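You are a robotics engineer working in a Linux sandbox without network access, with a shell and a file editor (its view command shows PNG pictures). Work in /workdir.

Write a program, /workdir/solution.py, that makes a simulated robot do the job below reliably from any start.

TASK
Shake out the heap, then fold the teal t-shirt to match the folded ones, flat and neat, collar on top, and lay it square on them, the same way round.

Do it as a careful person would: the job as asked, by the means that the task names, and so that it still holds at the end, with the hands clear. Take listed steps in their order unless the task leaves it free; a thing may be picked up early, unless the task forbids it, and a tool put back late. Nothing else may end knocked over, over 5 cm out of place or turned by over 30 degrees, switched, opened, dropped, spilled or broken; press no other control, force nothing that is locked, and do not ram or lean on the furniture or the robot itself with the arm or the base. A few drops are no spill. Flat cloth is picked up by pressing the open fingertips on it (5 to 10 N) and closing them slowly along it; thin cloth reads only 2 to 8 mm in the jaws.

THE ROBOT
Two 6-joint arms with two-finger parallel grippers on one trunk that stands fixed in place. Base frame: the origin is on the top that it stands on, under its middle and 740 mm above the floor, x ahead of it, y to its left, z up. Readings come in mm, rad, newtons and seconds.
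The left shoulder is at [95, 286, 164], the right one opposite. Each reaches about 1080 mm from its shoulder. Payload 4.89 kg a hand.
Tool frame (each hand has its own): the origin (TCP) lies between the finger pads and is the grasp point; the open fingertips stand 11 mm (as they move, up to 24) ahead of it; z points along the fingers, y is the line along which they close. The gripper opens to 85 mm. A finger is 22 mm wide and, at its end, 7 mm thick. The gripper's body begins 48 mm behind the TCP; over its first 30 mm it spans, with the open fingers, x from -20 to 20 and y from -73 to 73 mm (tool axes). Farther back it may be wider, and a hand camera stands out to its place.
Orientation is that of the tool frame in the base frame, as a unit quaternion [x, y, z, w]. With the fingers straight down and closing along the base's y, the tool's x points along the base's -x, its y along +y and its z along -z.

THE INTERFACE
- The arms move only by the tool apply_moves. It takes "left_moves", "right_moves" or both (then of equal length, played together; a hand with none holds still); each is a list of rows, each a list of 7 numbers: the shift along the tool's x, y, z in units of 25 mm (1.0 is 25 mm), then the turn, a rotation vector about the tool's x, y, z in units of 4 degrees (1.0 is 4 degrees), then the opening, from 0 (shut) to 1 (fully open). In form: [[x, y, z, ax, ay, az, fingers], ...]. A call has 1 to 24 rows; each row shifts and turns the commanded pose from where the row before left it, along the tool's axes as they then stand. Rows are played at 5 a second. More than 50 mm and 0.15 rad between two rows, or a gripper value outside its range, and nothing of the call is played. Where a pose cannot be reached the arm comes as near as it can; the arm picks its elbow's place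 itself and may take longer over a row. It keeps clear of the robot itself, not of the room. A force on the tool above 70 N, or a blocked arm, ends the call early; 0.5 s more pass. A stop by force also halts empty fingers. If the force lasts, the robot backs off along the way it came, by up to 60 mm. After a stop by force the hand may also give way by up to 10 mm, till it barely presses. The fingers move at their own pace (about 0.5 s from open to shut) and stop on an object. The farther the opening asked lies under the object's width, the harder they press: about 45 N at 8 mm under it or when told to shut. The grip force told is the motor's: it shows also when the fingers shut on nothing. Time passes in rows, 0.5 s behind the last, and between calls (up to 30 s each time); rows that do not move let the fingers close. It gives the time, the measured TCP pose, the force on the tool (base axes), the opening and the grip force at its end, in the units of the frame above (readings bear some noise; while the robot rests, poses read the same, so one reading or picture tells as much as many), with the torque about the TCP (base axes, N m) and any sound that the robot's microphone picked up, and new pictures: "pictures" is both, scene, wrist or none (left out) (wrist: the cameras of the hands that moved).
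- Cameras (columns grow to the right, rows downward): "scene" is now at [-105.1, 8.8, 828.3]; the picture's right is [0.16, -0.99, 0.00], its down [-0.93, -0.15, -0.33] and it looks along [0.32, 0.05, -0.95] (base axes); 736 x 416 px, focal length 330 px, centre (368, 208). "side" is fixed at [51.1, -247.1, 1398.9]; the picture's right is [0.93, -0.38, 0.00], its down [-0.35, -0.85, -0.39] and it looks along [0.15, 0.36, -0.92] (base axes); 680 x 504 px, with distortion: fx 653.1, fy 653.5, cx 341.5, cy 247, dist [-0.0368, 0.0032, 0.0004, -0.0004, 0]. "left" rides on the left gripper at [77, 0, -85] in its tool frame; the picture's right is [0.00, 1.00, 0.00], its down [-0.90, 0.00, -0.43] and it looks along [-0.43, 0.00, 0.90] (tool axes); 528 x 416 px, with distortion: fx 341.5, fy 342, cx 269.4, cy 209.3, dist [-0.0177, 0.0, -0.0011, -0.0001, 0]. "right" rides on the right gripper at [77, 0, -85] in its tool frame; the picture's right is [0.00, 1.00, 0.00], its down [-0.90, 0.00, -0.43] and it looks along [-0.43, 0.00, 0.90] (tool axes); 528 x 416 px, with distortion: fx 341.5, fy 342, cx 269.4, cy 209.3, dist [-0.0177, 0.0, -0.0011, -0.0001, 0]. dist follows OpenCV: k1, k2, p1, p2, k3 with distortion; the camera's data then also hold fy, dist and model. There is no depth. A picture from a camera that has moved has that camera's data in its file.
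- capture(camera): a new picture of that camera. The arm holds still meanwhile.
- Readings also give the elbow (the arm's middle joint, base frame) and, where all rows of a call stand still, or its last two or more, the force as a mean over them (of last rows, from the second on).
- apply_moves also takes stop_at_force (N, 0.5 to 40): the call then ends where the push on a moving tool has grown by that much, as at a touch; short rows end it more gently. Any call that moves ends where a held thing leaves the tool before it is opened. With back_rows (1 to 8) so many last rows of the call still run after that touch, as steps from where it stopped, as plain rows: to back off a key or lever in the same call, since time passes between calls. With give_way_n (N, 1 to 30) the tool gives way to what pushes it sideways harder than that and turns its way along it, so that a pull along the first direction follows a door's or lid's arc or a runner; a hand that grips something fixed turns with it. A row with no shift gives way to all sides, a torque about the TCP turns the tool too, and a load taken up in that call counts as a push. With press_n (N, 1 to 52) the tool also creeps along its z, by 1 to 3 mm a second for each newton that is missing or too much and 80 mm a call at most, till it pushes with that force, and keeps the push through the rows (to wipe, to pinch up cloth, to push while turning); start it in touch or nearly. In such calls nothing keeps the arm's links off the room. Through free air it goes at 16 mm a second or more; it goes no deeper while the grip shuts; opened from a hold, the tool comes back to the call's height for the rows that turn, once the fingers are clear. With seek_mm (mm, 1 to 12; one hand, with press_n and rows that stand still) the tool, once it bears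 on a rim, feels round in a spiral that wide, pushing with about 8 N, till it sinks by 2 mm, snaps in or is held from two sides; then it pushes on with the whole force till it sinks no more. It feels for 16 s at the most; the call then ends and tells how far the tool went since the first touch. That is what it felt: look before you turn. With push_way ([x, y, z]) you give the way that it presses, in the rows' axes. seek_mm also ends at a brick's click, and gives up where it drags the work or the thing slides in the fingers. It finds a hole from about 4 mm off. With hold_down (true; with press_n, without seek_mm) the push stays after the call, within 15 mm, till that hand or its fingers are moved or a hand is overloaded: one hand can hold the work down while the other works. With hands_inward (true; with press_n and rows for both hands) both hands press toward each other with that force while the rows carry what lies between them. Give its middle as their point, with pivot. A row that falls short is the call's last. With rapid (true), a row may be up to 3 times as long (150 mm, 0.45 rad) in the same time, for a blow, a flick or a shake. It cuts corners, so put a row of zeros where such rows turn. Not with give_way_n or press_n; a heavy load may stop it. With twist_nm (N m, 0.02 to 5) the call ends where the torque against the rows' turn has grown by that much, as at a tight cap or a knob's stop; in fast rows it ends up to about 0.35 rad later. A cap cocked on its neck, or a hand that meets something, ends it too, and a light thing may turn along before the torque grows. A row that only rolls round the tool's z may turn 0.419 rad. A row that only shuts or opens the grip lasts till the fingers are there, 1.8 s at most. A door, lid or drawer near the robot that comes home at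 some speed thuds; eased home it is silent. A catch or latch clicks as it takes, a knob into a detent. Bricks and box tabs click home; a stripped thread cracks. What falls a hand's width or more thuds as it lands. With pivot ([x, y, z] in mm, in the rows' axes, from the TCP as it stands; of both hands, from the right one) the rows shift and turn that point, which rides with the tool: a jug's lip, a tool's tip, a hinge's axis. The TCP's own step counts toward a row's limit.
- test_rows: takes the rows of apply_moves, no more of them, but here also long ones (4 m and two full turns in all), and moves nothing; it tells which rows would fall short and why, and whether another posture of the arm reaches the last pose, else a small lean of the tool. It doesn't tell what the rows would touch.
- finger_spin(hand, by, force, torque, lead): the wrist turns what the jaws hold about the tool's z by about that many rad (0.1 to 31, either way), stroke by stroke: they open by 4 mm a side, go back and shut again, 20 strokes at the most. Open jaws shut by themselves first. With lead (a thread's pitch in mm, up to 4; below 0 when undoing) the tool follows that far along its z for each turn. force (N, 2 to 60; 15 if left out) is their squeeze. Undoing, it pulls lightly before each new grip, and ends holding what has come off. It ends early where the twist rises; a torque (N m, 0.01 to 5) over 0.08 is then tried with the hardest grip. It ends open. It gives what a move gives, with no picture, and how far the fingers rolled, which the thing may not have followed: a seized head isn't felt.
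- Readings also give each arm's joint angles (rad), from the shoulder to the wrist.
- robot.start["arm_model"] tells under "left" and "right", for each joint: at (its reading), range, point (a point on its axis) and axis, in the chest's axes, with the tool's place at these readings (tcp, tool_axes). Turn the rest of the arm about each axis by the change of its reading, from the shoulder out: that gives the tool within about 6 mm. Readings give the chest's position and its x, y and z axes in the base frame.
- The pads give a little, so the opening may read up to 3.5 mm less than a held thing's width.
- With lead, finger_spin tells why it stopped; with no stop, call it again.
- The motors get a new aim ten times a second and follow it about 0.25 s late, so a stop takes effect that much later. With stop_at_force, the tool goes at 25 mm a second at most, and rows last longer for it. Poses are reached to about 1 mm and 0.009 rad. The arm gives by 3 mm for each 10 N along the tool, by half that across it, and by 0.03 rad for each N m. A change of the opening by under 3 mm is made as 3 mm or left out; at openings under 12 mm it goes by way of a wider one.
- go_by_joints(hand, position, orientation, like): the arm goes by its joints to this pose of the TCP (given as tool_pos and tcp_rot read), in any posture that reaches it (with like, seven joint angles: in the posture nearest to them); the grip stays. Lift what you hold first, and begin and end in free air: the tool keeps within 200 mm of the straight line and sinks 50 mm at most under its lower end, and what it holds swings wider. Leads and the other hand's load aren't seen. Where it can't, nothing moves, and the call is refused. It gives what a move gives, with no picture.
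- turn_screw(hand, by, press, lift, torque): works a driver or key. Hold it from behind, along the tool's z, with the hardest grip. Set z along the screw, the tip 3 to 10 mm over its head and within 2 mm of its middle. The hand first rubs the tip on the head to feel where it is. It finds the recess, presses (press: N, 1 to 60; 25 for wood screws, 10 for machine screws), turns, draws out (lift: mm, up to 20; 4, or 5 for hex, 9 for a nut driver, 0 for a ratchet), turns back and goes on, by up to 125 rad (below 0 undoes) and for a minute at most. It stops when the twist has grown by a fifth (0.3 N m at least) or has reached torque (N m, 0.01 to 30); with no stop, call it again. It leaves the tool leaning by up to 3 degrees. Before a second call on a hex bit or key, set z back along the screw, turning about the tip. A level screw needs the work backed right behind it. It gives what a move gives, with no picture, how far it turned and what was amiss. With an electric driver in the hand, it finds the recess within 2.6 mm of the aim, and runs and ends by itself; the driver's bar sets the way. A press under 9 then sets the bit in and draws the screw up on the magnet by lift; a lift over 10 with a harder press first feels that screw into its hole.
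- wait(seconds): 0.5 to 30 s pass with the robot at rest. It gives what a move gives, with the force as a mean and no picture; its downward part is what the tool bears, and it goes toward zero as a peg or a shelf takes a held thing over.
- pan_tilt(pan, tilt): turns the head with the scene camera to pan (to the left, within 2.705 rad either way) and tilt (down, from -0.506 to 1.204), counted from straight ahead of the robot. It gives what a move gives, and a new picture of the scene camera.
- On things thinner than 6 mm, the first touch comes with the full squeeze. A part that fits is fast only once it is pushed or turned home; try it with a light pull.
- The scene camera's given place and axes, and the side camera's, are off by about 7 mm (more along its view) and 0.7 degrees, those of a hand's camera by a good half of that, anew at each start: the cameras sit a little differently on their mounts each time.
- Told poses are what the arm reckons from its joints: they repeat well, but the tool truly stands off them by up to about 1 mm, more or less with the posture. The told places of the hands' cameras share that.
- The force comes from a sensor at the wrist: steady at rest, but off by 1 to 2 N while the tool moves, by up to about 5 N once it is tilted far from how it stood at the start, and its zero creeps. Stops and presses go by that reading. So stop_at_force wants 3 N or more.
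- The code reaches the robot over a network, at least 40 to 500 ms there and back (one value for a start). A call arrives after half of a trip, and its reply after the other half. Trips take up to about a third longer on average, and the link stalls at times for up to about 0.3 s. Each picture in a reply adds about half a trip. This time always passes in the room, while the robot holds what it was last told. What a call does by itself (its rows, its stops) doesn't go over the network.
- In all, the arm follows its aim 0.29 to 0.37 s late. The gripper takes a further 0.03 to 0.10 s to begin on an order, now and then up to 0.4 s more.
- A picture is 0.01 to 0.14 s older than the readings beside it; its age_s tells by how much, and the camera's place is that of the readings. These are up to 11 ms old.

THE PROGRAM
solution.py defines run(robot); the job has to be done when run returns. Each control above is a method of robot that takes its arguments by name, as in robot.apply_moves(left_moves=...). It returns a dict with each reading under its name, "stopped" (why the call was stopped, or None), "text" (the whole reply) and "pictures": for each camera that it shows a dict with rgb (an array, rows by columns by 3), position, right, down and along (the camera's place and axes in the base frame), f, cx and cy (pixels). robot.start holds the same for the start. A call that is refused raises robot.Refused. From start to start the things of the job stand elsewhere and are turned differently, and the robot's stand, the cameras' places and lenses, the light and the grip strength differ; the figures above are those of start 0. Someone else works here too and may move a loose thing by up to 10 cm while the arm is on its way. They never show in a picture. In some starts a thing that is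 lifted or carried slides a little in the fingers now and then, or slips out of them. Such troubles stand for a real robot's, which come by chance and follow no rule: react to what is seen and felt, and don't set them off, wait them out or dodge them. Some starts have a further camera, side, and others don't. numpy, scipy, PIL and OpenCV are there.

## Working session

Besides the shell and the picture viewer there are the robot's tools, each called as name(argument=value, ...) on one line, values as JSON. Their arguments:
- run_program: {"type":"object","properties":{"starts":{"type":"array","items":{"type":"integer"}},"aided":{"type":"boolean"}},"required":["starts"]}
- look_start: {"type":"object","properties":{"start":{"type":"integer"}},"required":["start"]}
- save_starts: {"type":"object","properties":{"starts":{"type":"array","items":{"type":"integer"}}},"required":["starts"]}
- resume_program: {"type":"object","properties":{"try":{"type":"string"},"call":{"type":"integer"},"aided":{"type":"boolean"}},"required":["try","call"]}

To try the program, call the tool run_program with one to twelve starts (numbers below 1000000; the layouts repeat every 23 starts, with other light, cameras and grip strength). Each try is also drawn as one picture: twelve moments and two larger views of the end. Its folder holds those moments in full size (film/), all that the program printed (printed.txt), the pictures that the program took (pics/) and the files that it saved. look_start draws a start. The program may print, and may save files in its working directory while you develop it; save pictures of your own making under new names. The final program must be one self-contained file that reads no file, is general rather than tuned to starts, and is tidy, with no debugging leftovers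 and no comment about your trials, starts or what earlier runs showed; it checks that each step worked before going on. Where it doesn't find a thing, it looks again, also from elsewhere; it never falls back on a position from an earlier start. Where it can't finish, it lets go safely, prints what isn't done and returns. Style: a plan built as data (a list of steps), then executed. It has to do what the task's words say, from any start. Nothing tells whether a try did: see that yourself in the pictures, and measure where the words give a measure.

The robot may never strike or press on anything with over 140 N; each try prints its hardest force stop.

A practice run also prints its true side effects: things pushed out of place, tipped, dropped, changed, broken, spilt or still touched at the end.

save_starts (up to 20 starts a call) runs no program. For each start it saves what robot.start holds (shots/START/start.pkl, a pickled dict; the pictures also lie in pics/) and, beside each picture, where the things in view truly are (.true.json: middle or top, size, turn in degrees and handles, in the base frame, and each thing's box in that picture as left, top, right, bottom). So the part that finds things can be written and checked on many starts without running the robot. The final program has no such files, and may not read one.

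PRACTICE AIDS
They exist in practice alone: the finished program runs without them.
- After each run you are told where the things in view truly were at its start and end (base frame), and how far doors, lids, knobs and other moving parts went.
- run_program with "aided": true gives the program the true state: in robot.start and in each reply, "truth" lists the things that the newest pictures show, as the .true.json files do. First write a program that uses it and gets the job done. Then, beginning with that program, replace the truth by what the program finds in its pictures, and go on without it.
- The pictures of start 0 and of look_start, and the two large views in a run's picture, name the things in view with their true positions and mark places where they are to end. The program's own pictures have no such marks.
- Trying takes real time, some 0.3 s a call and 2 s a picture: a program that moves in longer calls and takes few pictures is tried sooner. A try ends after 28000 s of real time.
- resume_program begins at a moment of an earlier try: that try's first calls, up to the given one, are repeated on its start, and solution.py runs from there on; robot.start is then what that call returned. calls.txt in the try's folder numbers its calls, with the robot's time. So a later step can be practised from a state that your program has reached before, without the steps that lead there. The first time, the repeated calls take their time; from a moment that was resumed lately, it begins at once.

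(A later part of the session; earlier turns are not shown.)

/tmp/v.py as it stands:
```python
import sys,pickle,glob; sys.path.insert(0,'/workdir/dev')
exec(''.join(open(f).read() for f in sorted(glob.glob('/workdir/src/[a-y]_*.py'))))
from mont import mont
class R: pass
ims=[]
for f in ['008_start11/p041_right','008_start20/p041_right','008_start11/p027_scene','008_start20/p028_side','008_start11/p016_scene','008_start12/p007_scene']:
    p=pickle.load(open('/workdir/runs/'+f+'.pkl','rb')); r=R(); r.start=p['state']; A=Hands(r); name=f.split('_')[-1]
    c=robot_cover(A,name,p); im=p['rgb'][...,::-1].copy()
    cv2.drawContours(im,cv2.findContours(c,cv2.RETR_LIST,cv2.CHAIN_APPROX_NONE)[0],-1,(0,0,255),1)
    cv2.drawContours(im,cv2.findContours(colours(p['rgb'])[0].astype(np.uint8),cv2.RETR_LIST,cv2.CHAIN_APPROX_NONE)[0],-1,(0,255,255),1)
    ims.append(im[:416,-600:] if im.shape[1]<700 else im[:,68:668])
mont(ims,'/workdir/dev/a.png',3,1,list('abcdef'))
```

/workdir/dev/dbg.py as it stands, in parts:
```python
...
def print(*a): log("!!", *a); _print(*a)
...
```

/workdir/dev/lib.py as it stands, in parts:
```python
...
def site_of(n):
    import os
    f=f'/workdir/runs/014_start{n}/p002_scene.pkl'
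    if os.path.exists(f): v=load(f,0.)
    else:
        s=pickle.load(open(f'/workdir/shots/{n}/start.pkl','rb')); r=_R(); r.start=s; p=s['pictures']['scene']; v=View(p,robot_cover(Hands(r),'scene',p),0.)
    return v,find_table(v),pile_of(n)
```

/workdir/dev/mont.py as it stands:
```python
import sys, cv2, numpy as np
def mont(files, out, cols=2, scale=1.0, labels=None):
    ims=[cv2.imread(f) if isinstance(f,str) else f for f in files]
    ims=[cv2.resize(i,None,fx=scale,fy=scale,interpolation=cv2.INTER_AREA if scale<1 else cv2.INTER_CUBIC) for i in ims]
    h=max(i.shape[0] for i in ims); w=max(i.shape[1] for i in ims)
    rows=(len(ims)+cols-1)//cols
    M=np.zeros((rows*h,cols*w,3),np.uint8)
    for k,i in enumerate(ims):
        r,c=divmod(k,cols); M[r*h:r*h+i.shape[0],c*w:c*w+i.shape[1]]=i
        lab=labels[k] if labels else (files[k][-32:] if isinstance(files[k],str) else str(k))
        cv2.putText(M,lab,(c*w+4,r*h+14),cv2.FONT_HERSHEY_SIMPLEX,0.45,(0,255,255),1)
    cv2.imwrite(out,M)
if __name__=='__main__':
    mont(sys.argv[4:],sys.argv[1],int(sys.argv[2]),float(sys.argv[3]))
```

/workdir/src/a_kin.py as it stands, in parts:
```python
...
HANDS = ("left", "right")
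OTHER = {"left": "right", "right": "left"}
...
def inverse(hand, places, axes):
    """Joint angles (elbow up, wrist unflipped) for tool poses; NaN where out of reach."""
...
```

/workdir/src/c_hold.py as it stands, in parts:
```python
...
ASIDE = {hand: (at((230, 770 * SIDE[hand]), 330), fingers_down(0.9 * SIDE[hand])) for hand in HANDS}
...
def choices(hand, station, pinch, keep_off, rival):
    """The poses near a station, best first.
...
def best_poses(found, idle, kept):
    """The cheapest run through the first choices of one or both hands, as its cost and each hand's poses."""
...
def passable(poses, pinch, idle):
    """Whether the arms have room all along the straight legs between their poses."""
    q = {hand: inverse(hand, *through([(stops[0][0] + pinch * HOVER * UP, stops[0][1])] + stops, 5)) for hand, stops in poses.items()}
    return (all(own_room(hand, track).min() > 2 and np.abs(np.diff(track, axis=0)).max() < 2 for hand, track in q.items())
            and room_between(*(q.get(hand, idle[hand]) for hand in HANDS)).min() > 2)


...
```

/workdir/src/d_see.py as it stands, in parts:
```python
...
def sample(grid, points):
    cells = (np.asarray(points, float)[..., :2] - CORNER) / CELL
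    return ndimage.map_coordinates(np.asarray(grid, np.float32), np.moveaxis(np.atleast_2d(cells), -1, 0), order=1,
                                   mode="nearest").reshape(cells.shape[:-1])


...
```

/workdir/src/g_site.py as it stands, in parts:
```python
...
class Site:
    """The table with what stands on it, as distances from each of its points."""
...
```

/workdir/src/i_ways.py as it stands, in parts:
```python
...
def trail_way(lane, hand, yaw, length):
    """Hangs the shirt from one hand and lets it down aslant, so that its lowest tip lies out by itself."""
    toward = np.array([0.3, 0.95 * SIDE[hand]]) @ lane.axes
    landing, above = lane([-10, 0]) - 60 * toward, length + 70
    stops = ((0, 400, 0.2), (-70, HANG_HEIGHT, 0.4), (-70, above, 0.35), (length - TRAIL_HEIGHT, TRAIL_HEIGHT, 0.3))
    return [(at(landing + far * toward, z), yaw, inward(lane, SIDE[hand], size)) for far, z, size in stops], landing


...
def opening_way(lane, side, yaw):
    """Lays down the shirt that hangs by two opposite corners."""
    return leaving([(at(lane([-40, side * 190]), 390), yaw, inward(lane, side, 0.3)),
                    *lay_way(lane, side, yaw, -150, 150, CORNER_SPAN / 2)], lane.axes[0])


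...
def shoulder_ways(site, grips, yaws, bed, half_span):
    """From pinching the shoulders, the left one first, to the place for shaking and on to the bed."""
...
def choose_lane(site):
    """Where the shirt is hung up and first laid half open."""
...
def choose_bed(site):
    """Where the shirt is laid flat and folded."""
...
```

```bash
cd /workdir; cat > dev/t5.py <<'E'
exec(open('/workdir/dev/lib.py').read())
import time
def why(site,ways,turns,hands=HANDS,pinch=True):
    idle={hand: inverse(hand, *ASIDE[hand])[0] for hand in HANDS}; opts=[]
    for k,(h,way) in enumerate(zip(hands,ways)):
        o=[]; print([s[0].astype(int).tolist() for s in way])
        for turn,flip in itertools.product(turns[k],(0,np.pi)):
            f=[choices(h,(t,y+turn+flip,l),pinch and i==0,site.pile_rods,ways[1-k][i][0] if len(ways)>1 else ASIDE[OTHER[h]][0]) for i,(t,y,l) in enumerate(way)]
            print(h,round(turn,2),round(flip),[round(float(c.costs.min()),1) if len(c.costs) else 'X' for c in f])
            if all(len(c.costs) for c in f): o.append(f)
        opts.append(o)
    for pair in itertools.product(*opts):
        c,p=best_poses(dict(zip(hands,pair)),idle,44); print(round(c,1),p and passable(p,pinch,idle),end='; ')
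    print()
E
cat > /tmp/t.py <<'E'
exec(open('/workdir/dev/t5.py').read())
for n in (17,15,10):
    v,table,G=site_of(n); site=Site(table,G); lane=choose_lane(site); print(n,lane.origin,np.degrees(lane.angle))
    if n==17: why(site,[trail_way(lane,'left',-.8,400)[0]],[(0,)],('left',),False)
    if n==15: why(site,[opening_way(lane,s,0.) for s in (1,-1)],[(0,1.57)]*2,HANDS,False)
    if n==10:
        g=lane(np.array([[-147,-6],[48,-174.]])); print(g,sample(site.free,g))
        w,t,h=shoulder_ways(site,g,[lane.angle+1.57,lane.angle+2.8],choose_bed(site),135); why(site,w,t)
E
OMP_NUM_THREADS=1 python3 /tmp/t.py
```

```text
17 [204. -88.] -20.0
[[158, -131, 400], [115, -187, 590], [115, -187, 470], [258, -1, 235]]
left 0 0 [0.0, 0.0, 0.0, 0.0]
left 0 3 [0.1, 0.0, 0.0, 0.2]
100.0 None; 100.0 None; 
15 [212. -72.] -25.0
[[256, 117, 390], [166, 186, 330], [289, 129, 128], [438, 59, 14], [461, 48, 79]]
left 0 0 [0.0, 0.0, 0.0, 0.2, 0.0]
left 0 3 [0.0, 0.1, 0.0, 0.2, 0.0]
left 1.57 0 [0.0, 0.0, 0.0, 0.0, 0.0]
left 1.57 3 [0.0, 0.0, 0.0, 0.0, 0.0]
[[95, -227, 390], [-14, -203, 330], [107, -260, 128], [257, -330, 14], [279, -340, 79]]
right 0 0 [0.1, 0.0, 0.1, 0.0, 0.0]
right 0 3 [0.1, 0.0, 0.1, 0.0, 0.0]
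right 1.57 0 [0.1, 0.0, 0.1, 0.0, 0.0]
right 1.57 3 [0.1, 0.1, 0.1, 0.0, 0.0]
0.9 False; 2.3 True; 0.9 False; 1.0 False; 1.0 False; 2.5 True; 1.0 False; 1.2 False; 0.6 False; 2.0 True; 0.6 False; 0.7 False; 0.6 False; 2.0 True; 0.6 False; 0.7 False; 
10 [220. -56.] -25.0
[[  84.23704574    0.68703775]
 [ 189.96719623 -233.98323151]] [14.252572 76.22375 ]
[[84, 0, 6], [84, 0, 130], [151, 41, 320], [219, 82, 510], [270, 92, 510], [321, 81, 510], [247, 73, 510], [154, 116, 454], [328, 35, 177], [539, -63, 14], [539, -63, 14], [562, -73, 79]]
left 0.0 0 ['X', 'X', 0.1, 0.0, 0.0, 0.0, 0.0, 0.0, 0.0, 0.0, 0.0, 0.0]
left 0.0 3 [1.4, 'X', 0.0, 0.0, 0.0, 0.0, 0.0, 0.0, 0.0, 0.0, 0.0, 0.0]
left 0.35 0 ['X', 'X', 0.1, 0.1, 0.0, 0.0, 0.0, 0.0, 0.0, 0.0, 0.0, 0.0]
left 0.35 3 ['X', 'X', 0.0, 0.0, 0.0, 0.0, 0.0, 0.0, 0.0, 0.0, 0.0, 0.0]
left -0.35 0 ['X', 'X', 0.0, 0.0, 0.0, 0.0, 0.0, 0.0, 0.0, 0.0, 0.0, 0.0]
left -0.35 3 [1.1, 'X', 0.0, 0.0, 0.0, 0.0, 0.0, 0.0, 0.0, 0.0, 0.0, 0.0]
[[189, -233, 6], [189, -233, 130], [255, -188, 320], [320, -142, 510], [269, -152, 510], [218, -141, 510], [133, -171, 510], [40, -128, 454], [213, -209, 177], [425, -307, 14], [400, -295, -61], [422, -306, 3]]
right 0.0 0 [0.6, 0.0, 0.0, 0.0, 0.0, 0.0, 0.0, 0.0, 0.0, 0.0, 1.3, 0.0]
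right 0.0 3 [0.6, 0.0, 0.0, 0.0, 0.0, 0.0, 0.0, 0.1, 0.0, 0.0, 1.3, 0.0]
right 0.35 0 [0.5, 0.0, 0.0, 0.0, 0.0, 0.0, 0.0, 0.0, 0.0, 0.0, 1.2, 0.0]
right 0.35 3 [0.5, 0.0, 0.0, 0.0, 0.0, 0.0, 0.0, 0.1, 0.0, 0.0, 1.2, 0.0]
right -0.35 0 [0.3, 0.1, 0.0, 0.0, 0.0, 0.0, 0.0, 0.0, 0.0, 0.0, 1.4, 0.0]
right -0.35 3 [0.3, 0.1, 0.0, 0.0, 0.0, 0.1, 0.1, 0.0, 0.0, 0.0, 1.5, 0.0]
```

```bash
cd /workdir; ls; ls src dev; wc -l src/*; cat dev/mk.sh dev/v.py dev/dbg.py dev/tail.py
```

```text
__pycache__
dev
pics
runs
shots
solution.py
src
start0
dev:
a.png
b.png
base.py
caps.py
dbg.py
e1.py
e10.py
e2.py
e3.py
e4.py
e5.py
e6.py
e7.py
e8.py
e9.py
kin.py
lib.py
mk.sh
mock.py
mont.py
o0.png
o1.png
oshow.py
planshow.py
show.py
t1.py
t2.py
t3.py
t4.py
t5.py
t6.py
t7.py
t8.py
tail.py
util.py
v.py
v2.py
wshow.py
x_base.py
x_fold.py

src:
a_kin.py
b_move.py
c_hold.py
d_see.py
e_shape.py
g_site.py
h_cloth.py
i_ways.py
j_job.py
  169 src/a_kin.py
  181 src/b_move.py
  147 src/c_hold.py
  202 src/d_see.py
   32 src/e_shape.py
   80 src/g_site.py
   46 src/h_cloth.py
  204 src/i_ways.py
  388 src/j_job.py
 1449 total
#!/bin/bash
cd /workdir; cat src/[a-y]_*.py dev/dbg.py "$@" dev/tail.py > solution.py; python3 -m py_compile solution.py && date
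TIME_LIMIT = 260.0

import time as _time, pickle as _pickle, os as _os, re as _re, sys as _sys
_T0 = _time.time(); _LOG = open("log.txt", "w"); _N = [0]
START = int(_re.findall(r"start(\d+)", _os.getcwd() + "start11")[0])
def log(*a):
    _print(*[np.round(x, 1).tolist() if isinstance(x, np.ndarray) else round(x, 2) if isinstance(x, float) else x for x in a], file=_LOG, flush=True)
_print = print
def print(*a): log("!!", *a); _print(*a)
_call = Arms.call
def _fr(f): return None if f is None else (*f.origin.tolist(), f.angle)
def _logged(self, control, **arguments):
    r = _call(self, control, **arguments); _N[0] += 1
    f = _sys._getframe(1); names = []
    while f and f.f_code.co_name != "run":
        if f.f_code.co_name not in ("send", "play", "<module>", "picture", "<dictcomp>", "<listcomp>", "<lambda>", "go", "view", "wrapped"): names.append(f.f_code.co_name)
        f = f.f_back
    s = f"#{_N[0]} t={r['clock']:.1f} real={_time.time()-_T0:.0f} cpu={_time.process_time():.0f} {arguments.get('camera','')} {'<'.join(names)}"
    if control != "capture":
        for h in HANDS:
            if h + "_moves" in arguments or control == "wait":
                s += f" | {h[0]} {np.round(self.tip(h)).astype(int).tolist()} F{r[h+'_ft_force']} w{r[h+'_width']}"
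    if r["stopped"]: s += " STOP " + r["stopped"][:90]
    log(s)
    for c, p in (r.get("pictures") or {}).items():
        site = getattr(self, "site", None)
        _pickle.dump(dict(p, names=names, frames={k: _fr(getattr(self, k, None)) for k in ("lane", "bed", "shirt")}, pile=site and _fr(site.pile),
                          state={k: v for k, v in r.items() if k not in ("pictures", "text")}), open(f"p{_N[0]:03d}_{c}.pkl", "wb"))
    t = truth(r)
    if t and r.get("pictures"): log("     truth", t["own_corners"], "neck", t["neck"], "open", t["lies_open"], "top", t["top_z"])
    return r
Arms.call = _logged
def truth(r, name="teal t-shirt"):
    T = r.get("truth") or []
    for t in (T if isinstance(T, list) else T["things"]):
        if t["name"] == name: return t

_run = run
def run(robot):
    try:
        _run(robot)
    except Exception:
        import traceback
        log(traceback.format_exc()); print("EXC", traceback.format_exc().strip().splitlines()[-1])
```

```bash
cd /workdir; cat src/a_*.py src/b_*.py src/c_*.py
```

```text
import collections
import contextlib
import itertools

import cv2
import numpy as np
from scipy import ndimage, optimize
from scipy.spatial.transform import Rotation

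# ---------------------------------------------------------------- geometry

HANDS = ("left", "right")
OTHER = {"left": "right", "right": "left"}
SIDE = {"left": 1.0, "right": -1.0}
UP = np.array([0.0, 0.0, 1.0])


def unit(v):
    v = np.asarray(v, float)
    return v / np.maximum(np.linalg.norm(v, axis=-1, keepdims=True), 1e-9)


def norm(v):
    return np.linalg.norm(v, axis=-1)


def heading(angle):
    return np.array([np.cos(angle), np.sin(angle)])


def bearing(v):
    return float(np.arctan2(v[1], v[0]))


def perp(v):
    return np.array([-v[1], v[0]])


def wrap(angle):
    return (angle + np.pi) % (2 * np.pi) - np.pi


def at(xy, z):
    return np.array([xy[0], xy[1], z], float)


def spin(vector):
    return Rotation.from_rotvec(vector).as_matrix()


def fingers_down(yaw, lean=0.0, toward=0.0):
    """Tool axes with the camera on the side opposite to yaw, the fingers leaning toward a bearing."""
    upright = spin(UP * yaw) @ np.diag([-1.0, 1.0, -1.0])
    return spin(lean * np.array([np.sin(toward), -np.cos(toward), 0.0])) @ upright


# ---------------------------------------------------------------- the arms' model

UPPER_ARM, FOREARM, WRIST_OFFSET, WRIST_LINK, TOOL_LENGTH = 425.0, 392.0, 134.0, 100.0, 242.0
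SHOULDER = {hand: np.array([60.0, 420.0 * SIDE[hand], 164.0]) for hand in HANDS}
JOINT_LOW = np.array([-2.82, -1.52, 0.035, -1.01, -2.82, -2.91])
JOINT_HIGH = np.array([2.82, 1.81, 2.83, 4.62, 2.82, 2.91])
LINK_RADII = np.array([68, 62, 52, 62, 45, 46, 46, 46, 36, 24, 33], float)
ARMS_APART = 16.0
MAST = (np.array([[0, 0, 0], [40, 0, 165], [0, 0, 170], [-130, -30, 830]], float),
        np.array([[0, 0, 160], [-70, 0, 165], [-120, 0, 780], [-130, 30, 830]], float),
        np.array([42, 36, 24, 65], float))


def arm_plane(hand, yaw):
    zero = np.zeros_like(yaw)
    ahead = np.stack([np.cos(yaw), np.sin(yaw), zero], -1)
    return ahead, SIDE[hand] * np.stack([np.sin(yaw), -np.cos(yaw), zero], -1)


def forward(hand, q):
    """Tool places, tool axes and link capsules for rows of six joint angles."""
    q = np.atleast_2d(q)
    ahead, inward = arm_plane(hand, -SIDE[hand] * q[:, 0])

    def tilted(angle):
        return np.sin(angle)[:, None] * ahead + np.cos(angle)[:, None] * UP

    base = SHOULDER[hand] + 0 * ahead
    elbow = base + UPPER_ARM * tilted(q[:, 1])
    wrist1 = elbow + FOREARM * tilted(q[:, 1] + q[:, 2])
    pitch = q[:, 1] + q[:, 2] - q[:, 3]
    link = tilted(pitch + np.pi / 2)
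    wrist2 = wrist1 + WRIST_OFFSET * inward
    wrist3 = wrist2 + WRIST_LINK * link
    z = -np.sin(q[:, 4:5]) * tilted(pitch) + np.cos(q[:, 4:5]) * inward
    roll = -SIDE[hand] * q[:, 5:6]
    x = -np.cos(roll) * link - np.sin(roll) * np.cross(z, link)
    y = np.cross(z, x)
    tcp = wrist3 + TOOL_LENGTH * z
    ends = [(base * [1, 1, 0], base + 30 * UP), (base, base + 150 * inward),
            (base + 138 * inward, elbow + 138 * inward), (elbow + 153 * inward, elbow + 7 * inward),
            (elbow + 7 * inward, wrist1 + 7 * inward), (wrist1 - 10 * inward, wrist2),
            (wrist2 - 15 * link, wrist3), (wrist3 - 15 * z, tcp - 115 * z),
            (tcp - 45 * y - 58 * z, tcp + 45 * y - 58 * z), (tcp + 30 * x - 120 * z, tcp + 78 * x - 90 * z),
            (tcp - 50 * z, tcp + 8 * z)]
    links = (np.stack([a for a, _ in ends], 1), np.stack([b for _, b in ends], 1), LINK_RADII)
    return tcp, np.stack([x, y, z], -1), links


def inverse(hand, places, axes):
    """Joint angles (elbow up, wrist unflipped) for tool poses; NaN where out of reach."""
    places, axes = np.reshape(places, (-1, 3)), np.reshape(axes, (-1, 3, 3))
    side, z = SIDE[hand], axes[:, :, 2]
    w = places - TOOL_LENGTH * z - SHOULDER[hand]
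    with np.errstate(invalid="ignore"):
        yaw = np.arctan2(w[:, 1], w[:, 0]) + side * np.arcsin(WRIST_OFFSET / norm(w[:, :2]))
        ahead, inward = arm_plane(hand, yaw)
        swing = np.arccos(np.clip((z * inward).sum(1), -1, 1))
        pitch = np.arctan2(-(z * ahead).sum(1), -z[:, 2])
        link = np.cos(pitch)[:, None] * ahead - np.sin(pitch)[:, None] * UP
        out = (w * ahead).sum(1) - WRIST_LINK * np.cos(pitch)
        high = w[:, 2] + WRIST_LINK * np.sin(pitch)
        elbow = np.arccos((out ** 2 + high ** 2 - UPPER_ARM ** 2 - FOREARM ** 2) / (2 * UPPER_ARM * FOREARM))
        lift = np.arctan2(out, high) - np.arctan2(FOREARM * np.sin(elbow), UPPER_ARM + FOREARM * np.cos(elbow))
        x = axes[:, :, 0]
        roll = np.arctan2(-(x * np.cross(z, link)).sum(1), -(x * link).sum(1))
    return np.stack([-side * yaw, lift, elbow, lift + elbow - pitch, swing, -side * roll], 1)


def part(links, index):
    return links[0][..., index, :], links[1][..., index, :], links[2][index]


def joined(*sets):
    return tuple(np.concatenate(parts) for parts in zip(*(capsules for capsules in sets if capsules is not None)))


def gap(first, second):
    """Least distance between two sets of capsules, for each row of poses."""
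    p, d1 = first[0][..., :, None, :], (first[1] - first[0])[..., :, None, :]
    q, d2 = second[0][..., None, :, :], (second[1] - second[0])[..., None, :, :]
    r = p - q

    def dot(u, v):
        return np.einsum("...i,...i->...", u, v)

    a, e, b, c, f = dot(d1, d1) + 1e-6, dot(d2, d2) + 1e-6, dot(d1, d2), dot(d1, r), dot(d2, r)
    s = np.clip((b * f - c * e) / np.maximum(a * e - b * b, 1e-6), 0, 1)
    t = np.clip((b * s + f) / e, 0, 1)
    s = np.clip((b * t - c) / a, 0, 1)
    apart = norm(r + s[..., None] * d1 - t[..., None] * d2) - first[2][:, None] - second[2][None, :]
    return apart.min((-1, -2))


def own_room(hand, q):
    """Room (mm) that an arm has to the mast, itself, the table and its joints' ends; below 0 it has none."""
    q = np.atleast_2d(q)
    valid = np.isfinite(q).all(1)
    q = np.where(valid[:, None], q, 0.0)
    links = forward(hand, q)[2]
    lowest = np.minimum(links[0][:, 3:10, 2], links[1][:, 3:10, 2]) - LINK_RADII[3:10]
    joints = np.minimum(q - JOINT_LOW, JOINT_HIGH - q).min(1)
    room = np.min([gap(part(links, slice(2, 11)), MAST),
                   gap(part(links, slice(5, 11)), part(links, slice(0, 3))),
                   gap(part(links, slice(8, 11)), part(links, slice(4, 5))),
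                   lowest[:, :4].min(1) - 50, lowest[:, 4:].min(1) + 30,
                   400 * (joints - 0.04), 300 * (q[:, 2] - 0.25), 200 * (np.sin(q[:, 4]) - 0.25)], 0)
    return np.where(valid, room, -1e3)


def room_between(left_q, right_q):
    left, right = (forward(hand, np.nan_to_num(q))[2] for hand, q in zip(HANDS, (left_q, right_q)))
    return gap(left, right) - ARMS_APART


# ---------------------------------------------------------------- moving

ROW_MM, ROW_RAD, ROWS_A_CALL = 48.0, 0.145, 24
LEAST_ROOM = 8.0


class Trouble(Exception):
    """A step did not work out; the plan goes on from what is seen then."""


def blend(start, end, shares):
    """Poses on the straight way between two poses."""
    turn = Rotation.from_matrix(start[1].T @ end[1]).as_rotvec()
    shares = np.asarray(shares, float)[:, None]
    return start[0] + shares * (end[0] - start[0]), start[1] @ spin(shares * turn)


def steps_of(track):
    places, axes = track
    turns = Rotation.from_matrix(np.swapaxes(axes[:-1], 1, 2) @ axes[1:]).as_rotvec()
    return np.einsum("nji,nj->ni", axes[:-1], np.diff(places, axis=0)), turns


def through(poses, samples=12):
    """A finely sampled track through poses, straight from each to the next."""
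    shares = np.arange(1, samples + 1) / samples
    legs = [blend(a, b, shares) for a, b in zip(poses, poses[1:])]
    return (np.concatenate([[poses[0][0]]] + [leg[0] for leg in legs]),
            np.concatenate([[poses[0][1]]] + [leg[1] for leg in legs]))


def paced(tracks, row_mm, row_rad):
    """The tracks cut into rows that take each hand no faster than asked."""
    effort = 1e-6
    for track in tracks.values():
        shifts, turns = steps_of(track)
        effort = np.maximum(effort, np.maximum(norm(shifts) / row_mm, norm(turns) / row_rad))
    time = np.concatenate([[0], np.cumsum(effort)])
    marks = np.interp(np.linspace(0, time[-1], int(np.ceil(time[-1])) + 1), time, np.arange(len(time)))
    index = np.minimum(marks.astype(int), len(time) - 2)
    share = (marks - index)[:, None]
    result = {}
    for hand, (places, axes) in tracks.items():
        turns = steps_of((places, axes))[1][index]
        result[hand] = (places[index] + share * (places[index + 1] - places[index]), axes[index] @ spin(share * turns))
    return result


class Arms:
    """Both arms: readings, checked moves and pictures."""

    def __init__(self, robot):
        self.robot, self.now = robot, robot.start
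        self.opening = {hand: 0.0 if self.width(hand) < 20 else min(1.0, self.width(hand) / 85) for hand in HANDS}
        self.dice = np.random.default_rng(0)
        self.keep_off = None

    def place(self, hand):
        return np.array(self.now[hand + "_tool_pos"], float)

    def axes(self, hand):
        return Rotation.from_quat(self.now[hand + "_tcp_rot"]).as_matrix()

    def pose(self, hand):
        return self.place(hand), self.axes(hand)

    def joints(self, hand):
        return np.delete(np.array(self.now[hand + "_joint angles"], float), 2)

    def width(self, hand):
        return self.now[hand + "_width"]

    def force(self, hand):
        return np.array(self.now[hand + "_ft_force"], float)

    def call(self, control, **arguments):
        try:
            self.now = {**self.now, **getattr(self.robot, control)(**arguments)}
        except self.robot.Refused as refusal:
            raise Trouble(f"{control} was refused: {refusal}")
        return self.now

    def picture(self, camera):
        return self.call("capture", camera=camera)["pictures"][camera]

    def room(self, joint_tracks):
        """Least room along joint tracks; an arm without one stands still."""
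        q = {hand: np.atleast_2d(joint_tracks.get(hand, self.joints(hand))) for hand in HANDS}
        room = room_between(q["left"], q["right"])
        for hand, track in joint_tracks.items():
            room = np.minimum(room, own_room(hand, track))
            if len(q[hand]) > 1 and not np.abs(np.diff(q[hand], axis=0)).max() < 2.0:
                return -1e3
        if len(room) > 2 and room[0] > -100:
            room = room + max(0.0, 2 * LEAST_ROOM - room[0]) * np.linspace(1, 0, len(room))
        return float(room.min())

    def track_room(self, tracks):
        return self.room({hand: inverse(hand, *track) for hand, track in tracks.items()})

    def play(self, tracks, opening=None, speed=240.0, rest=0, **options):
        """Plays tracks that begin at the hands' present poses, at a speed in mm a second."""
        pace = speed / 5
        rows = {}
        for hand, track in paced(tracks, pace, ROW_RAD * max(1.0, pace / ROW_MM)).items():
            shifts, turns = steps_of(track)
            self.opening[hand] = (opening or {}).get(hand, self.opening[hand])
            steps = np.vstack([np.hstack([shifts / 25, np.degrees(turns) / 4]), np.zeros((rest, 6))])
            rows[hand] = np.hstack([steps, np.full((len(steps), 1), self.opening[hand])])
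        if pace > ROW_MM:
            options["rapid"] = True
        stopped = self.send(rows, **options)
        if "stop_at_force" not in options:
            if stopped or max(norm(self.place(hand) - places[-1]) for hand, (places, _) in tracks.items()) > 15:
                raise Trouble(stopped or "an arm fell short")

    def send(self, rows, **options):
        count = len(next(iter(rows.values())))
        for chunk in np.array_split(np.arange(count), -(-count // ROWS_A_CALL)):
            self.call("apply_moves", **{hand + "_moves": np.asarray(rows[hand], float)[chunk].tolist() for hand in rows},
                      **options)
            if self.now["stopped"]:
                break
        for hand in rows:
            self.opening[hand] = float(rows[hand][-1][6])
        return self.now["stopped"]

    def lines(self, ways):
        return {hand: through([self.pose(hand)] + list(poses)) for hand, poses in ways.items()}

    def go(self, ways, **options):
        """Takes each hand straight through its list of poses."""
        tracks = self.lines(ways)
        if self.track_room(tracks) < 0:
            raise Trouble("no room for the arms on this way")
        self.play(tracks, **options)

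    def shift(self, offsets, **options):
        self.go({hand: [(self.place(hand) + offset, self.axes(hand))] for hand, offset in offsets.items()}, **options)

    def grip(self, openings, rows=1, **options):
        return self.send({hand: [[0] * 6 + [opening]] * rows for hand, opening in openings.items()}, **options)

    def free_way(self, goals, floor, keep_off=None):
        """Joint tracks to the goal poses, with the tools above a floor and clear of the capsules keep_off."""
        ends = {hand: (self.joints(hand), inverse(hand, *goal)[0]) for hand, goal in goals.items()}
        if not all(np.isfinite(end).all() for _, end in ends.values()):
            raise Trouble("a pose is out of reach")
        share = np.linspace(0, 1, 25)[:, None]
        best = (-1e9, None)
        for attempt in range(160):
            tracks, room = {}, 1e3
            for hand, (start, end) in ends.items():
                reach = min(attempt, 60) / 60 * np.array([0.7, 0.5, 0.6, 0.6, 0.5, 0.0])
                timing = share ** np.exp(self.dice.normal() * min(attempt, 20) / 40)
                tracks[hand] = start + timing * (end - start) + np.sin(np.pi * share) * self.dice.normal(size=6) * reach
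                places, _, links = forward(hand, tracks[hand])
                limit = np.minimum(floor, np.minimum(places[0, 2] + norm(places[:, :2] - places[0, :2]),
                                                     places[-1, 2] + norm(places[:, :2] - places[-1, :2])))
                room = min(room, (places[:, 2] - limit).min() + 32)
                if keep_off is not None:
                    off = gap(part(links, slice(3, 11)), keep_off)
                    room = min(room, off.min() + max(0.0, 25 - min(off[0], off[-1])))
            if room > best[0]:
                room = min(room, self.room(tracks))
            if room > best[0]:
                best = (room, tracks)
            if best[0] > 20 - attempt / 5 and best[0] > 0:
                return best[1]
        raise Trouble("no free way for the arms")

    def travel(self, goals, floor=120.0, keep_off=None, speed=500.0, **options):
        """Takes the hands to poses by a free way in joint space."""
        tracks = {}
        for hand, q in self.free_way(goals, floor, keep_off or self.keep_off).items():
            places, axes, _ = forward(hand, q)
            places[0], axes[0] = self.pose(hand)
            tracks[hand] = (places, axes)
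        self.play(tracks, speed=speed, **options)


# ---------------------------------------------------------------- ways of the fingertips
# A way is a list of stations (fingertips' place, yaw, lean). A lean is a level vector that points
# where the fingers point; its length is their angle from the plumb line.

TIP_AHEAD = 22.0
ASIDE = {hand: (at((230, 770 * SIDE[hand]), 330), fingers_down(0.9 * SIDE[hand])) for hand in HANDS}
LEANS = [[0.0, 0.0]] + [size * heading(k * np.pi / 4) for size in (0.18, 0.36, 0.58, 0.8) for k in range(8)]
FREEDOM = np.array([[*lean, twist] for twist in (0.0, 0.55, -0.55) for lean in LEANS])
PINCH_LEANS = np.array([0.0, 0.15, -0.15, 0.3, -0.3, 0.45, -0.45, 0.6, -0.6, 0.72, -0.72])
HOVER = 40.0


def leaning(yaws, leans):
    """Tool axes for yaws and leans."""
    return spin(np.c_[leans[:, 1], -leans[:, 0], 0 * yaws]) @ spin(np.outer(yaws, UP)) @ fingers_down(0.0)


def shortfall(room):
    return np.maximum(0, 28 - room) / 25 + 100 * (room < LEAST_ROOM)


Choices = collections.namedtuple("Choices", "places axes starts ends offsets costs joints")


def choices(hand, station, pinch, keep_off, rival):
    """The poses near a station, best first.

    A pinch may lean only along the fingers' width, so that both touch. rival is the other hand's place."""
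    tip, yaw, lean = station
    offsets = np.outer(PINCH_LEANS, [*heading(yaw), 0]) if pinch else FREEDOM
    axes = leaning(yaw + offsets[:, 2], lean + offsets[:, :2])
    places = tip - TIP_AHEAD * axes[:, :, 2]
    q = inverse(hand, places, axes)
    links, room = forward(hand, np.nan_to_num(q))[2], own_room(hand, q)
    if pinch:
        room = np.minimum(room, own_room(hand, inverse(hand, places + HOVER * UP, axes)))
    if keep_off is not None:
        room = np.minimum(room, gap(part(links, slice(3, 10)), keep_off) + 15)
    costs = (1.0 if tip[2] < 90 else 0.4) * norm(offsets) + shortfall(room) + 100 * (norm(lean + offsets[:, :2]) > 1.02)
    crowding = np.maximum(0, 260 - norm(links[1][:, 5:8, :2] - rival[:2]).min(1)) / 120
    order = np.argsort(costs + crowding)
    order = order[costs[order] < 100]
    return Choices(*(field[order] for field in (places, axes, links[0], links[1], offsets, costs, np.nan_to_num(q))))


def way_choices(hand, way, pinch, keep_off, rivals):
    """The choices at each station of a way, or None where one has none."""
    found = []
    for station, rival in zip(way, rivals):
        found.append(choices(hand, station, pinch and not found, keep_off, rival))
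        if not len(found[-1].costs):
            return None
    return found


def best_poses(found, idle, kept):
    """The cheapest run through the first choices of one or both hands, as its cost and each hand's poses."""
    count, runs = len(next(iter(found.values()))), []
    for hand in HANDS:
        places, axes, links = forward(hand, idle[hand])
        still = Choices(places, axes, links[0], links[1], np.zeros((1, 3)), np.zeros(1), np.zeros((1, 6)))
        runs.append([Choices(*(field[:kept] for field in options)) for options in found.get(hand, [still] * count)])
    total, sources = 0.0, []
    for k, (left, right) in enumerate(zip(*runs)):
        if k:
            left_step, right_step = (0.5 * norm(run[k].offsets[:, None] - run[k - 1].offsets)
                                     + 100 * (norm(run[k].joints[:, None] - run[k - 1].joints) > 3) for run in runs)
            left_sums = left_step[:, :, None] + total
            right_sums = left_sums.min(1)[:, None] + right_step
            sources.append((left_sums.argmin(1), right_sums.argmin(2)))
            total = right_sums.min(2)
        apart = gap(part((left.starts[:, None], left.ends[:, None], LINK_RADII), slice(2, 11)),
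                    part((right.starts, right.ends, LINK_RADII), slice(2, 11)))
        total = total + left.costs[:, None] + right.costs + shortfall(apart - ARMS_APART)
        if total.min() >= 100:
            return 100.0, None
    picks = [np.unravel_index(np.argmin(total), total.shape)]
    for left_source, right_source in reversed(sources):
        picks.insert(0, (left_source[picks[0][0], right_source[picks[0]]], right_source[picks[0]]))
    return float(total.min()), {hand: [(options.places[pick[k]], options.axes[pick[k]]) for options, pick in zip(runs[k], picks)]
                                for k, hand in enumerate(HANDS) if hand in found}


def passable(poses, pinch, idle):
    """Whether the arms have room all along the straight legs between their poses."""
    q = {hand: inverse(hand, *through([(stops[0][0] + pinch * HOVER * UP, stops[0][1])] + stops, 5)) for hand, stops in poses.items()}
    return (all(own_room(hand, track).min() > 2 and np.abs(np.diff(track, axis=0)).max() < 2 for hand, track in q.items())
            and room_between(*(q.get(hand, idle[hand]) for hand in HANDS)).min() > 2)


def plan_ways(ways, turns=None, hands=None, keep_off=None, pinch=True, idle=None):
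    """Shares out one or two ways among the hands; returns the cost and each hand's poses (None where nothing fits).

    turns lists for each way the changes of its yaw that would do as well."""
    idle = idle or {hand: inverse(hand, *ASIDE[hand])[0] for hand in HANDS}
    trials = []
    for order in [hands] if hands else itertools.permutations(HANDS, len(ways)):
        options = []
        for k, (hand, way) in enumerate(zip(order, ways)):
            rivals = [station[0] for station in ways[1 - k]] if len(ways) == 2 else [forward(OTHER[hand], idle[OTHER[hand]])[0][0]] * len(way)
            options.append([])
            for turn, flip in itertools.product(turns[k] if turns else (0.0,), (0.0, np.pi) if pinch else (0.0,)):
                found = way_choices(hand, [(tip, yaw + turn + flip, lean) for tip, yaw, lean in way], pinch, keep_off, rivals)
                if found:
                    options[-1].append((0.8 * abs(turn), sum(station.costs.min() for station in found), found))
            if not options[-1]:
                break
        for pair in itertools.product(*options):
            trials.append((sum(extra + least for extra, least, _ in pair), sum(extra for extra, _, _ in pair),
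                           {hand: found for hand, (_, _, found) in zip(order, pair)}))
    trials.sort(key=lambda trial: trial[0])
    best = (100.0, None)
    for kept, count in ((16, 20), (44, 6)):
        for least, extra, found in trials[:count]:
            if least < best[0] - 0.2:
                cost, poses = best_poses(found, idle, kept)
                if cost + extra < best[0] and passable(poses, pinch, idle):
                    best = (cost + extra, poses)
        if best[1]:
            break
    return best


class Hands(Arms):
    """Moves told by where the fingertips go."""

    def tip(self, hand):
        return self.place(hand) + TIP_AHEAD * self.axes(hand)[:, 2]

    def yaw(self, hand):
        axes = self.axes(hand)
        swing = np.cross(axes[:, 2], -UP)
        upright = spin(unit(swing) * np.arctan2(norm(swing), -axes[2, 2])) @ axes
        return bearing(-upright[:, 0])

    def postures(self):
        return {hand: self.joints(hand) for hand in HANDS}

    def carry(self, ways, turns=(0.0,), **options):
        """Takes the fingertips of the hands from where they are along their ways."""
        _, poses = plan_ways(list(ways.values()), [turns] * len(ways), tuple(ways), self.keep_off,
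                             pinch=False, idle=self.postures())
        if poses is None:
            raise Trouble("no room for the arms there")
        self.go(poses, **options)
```

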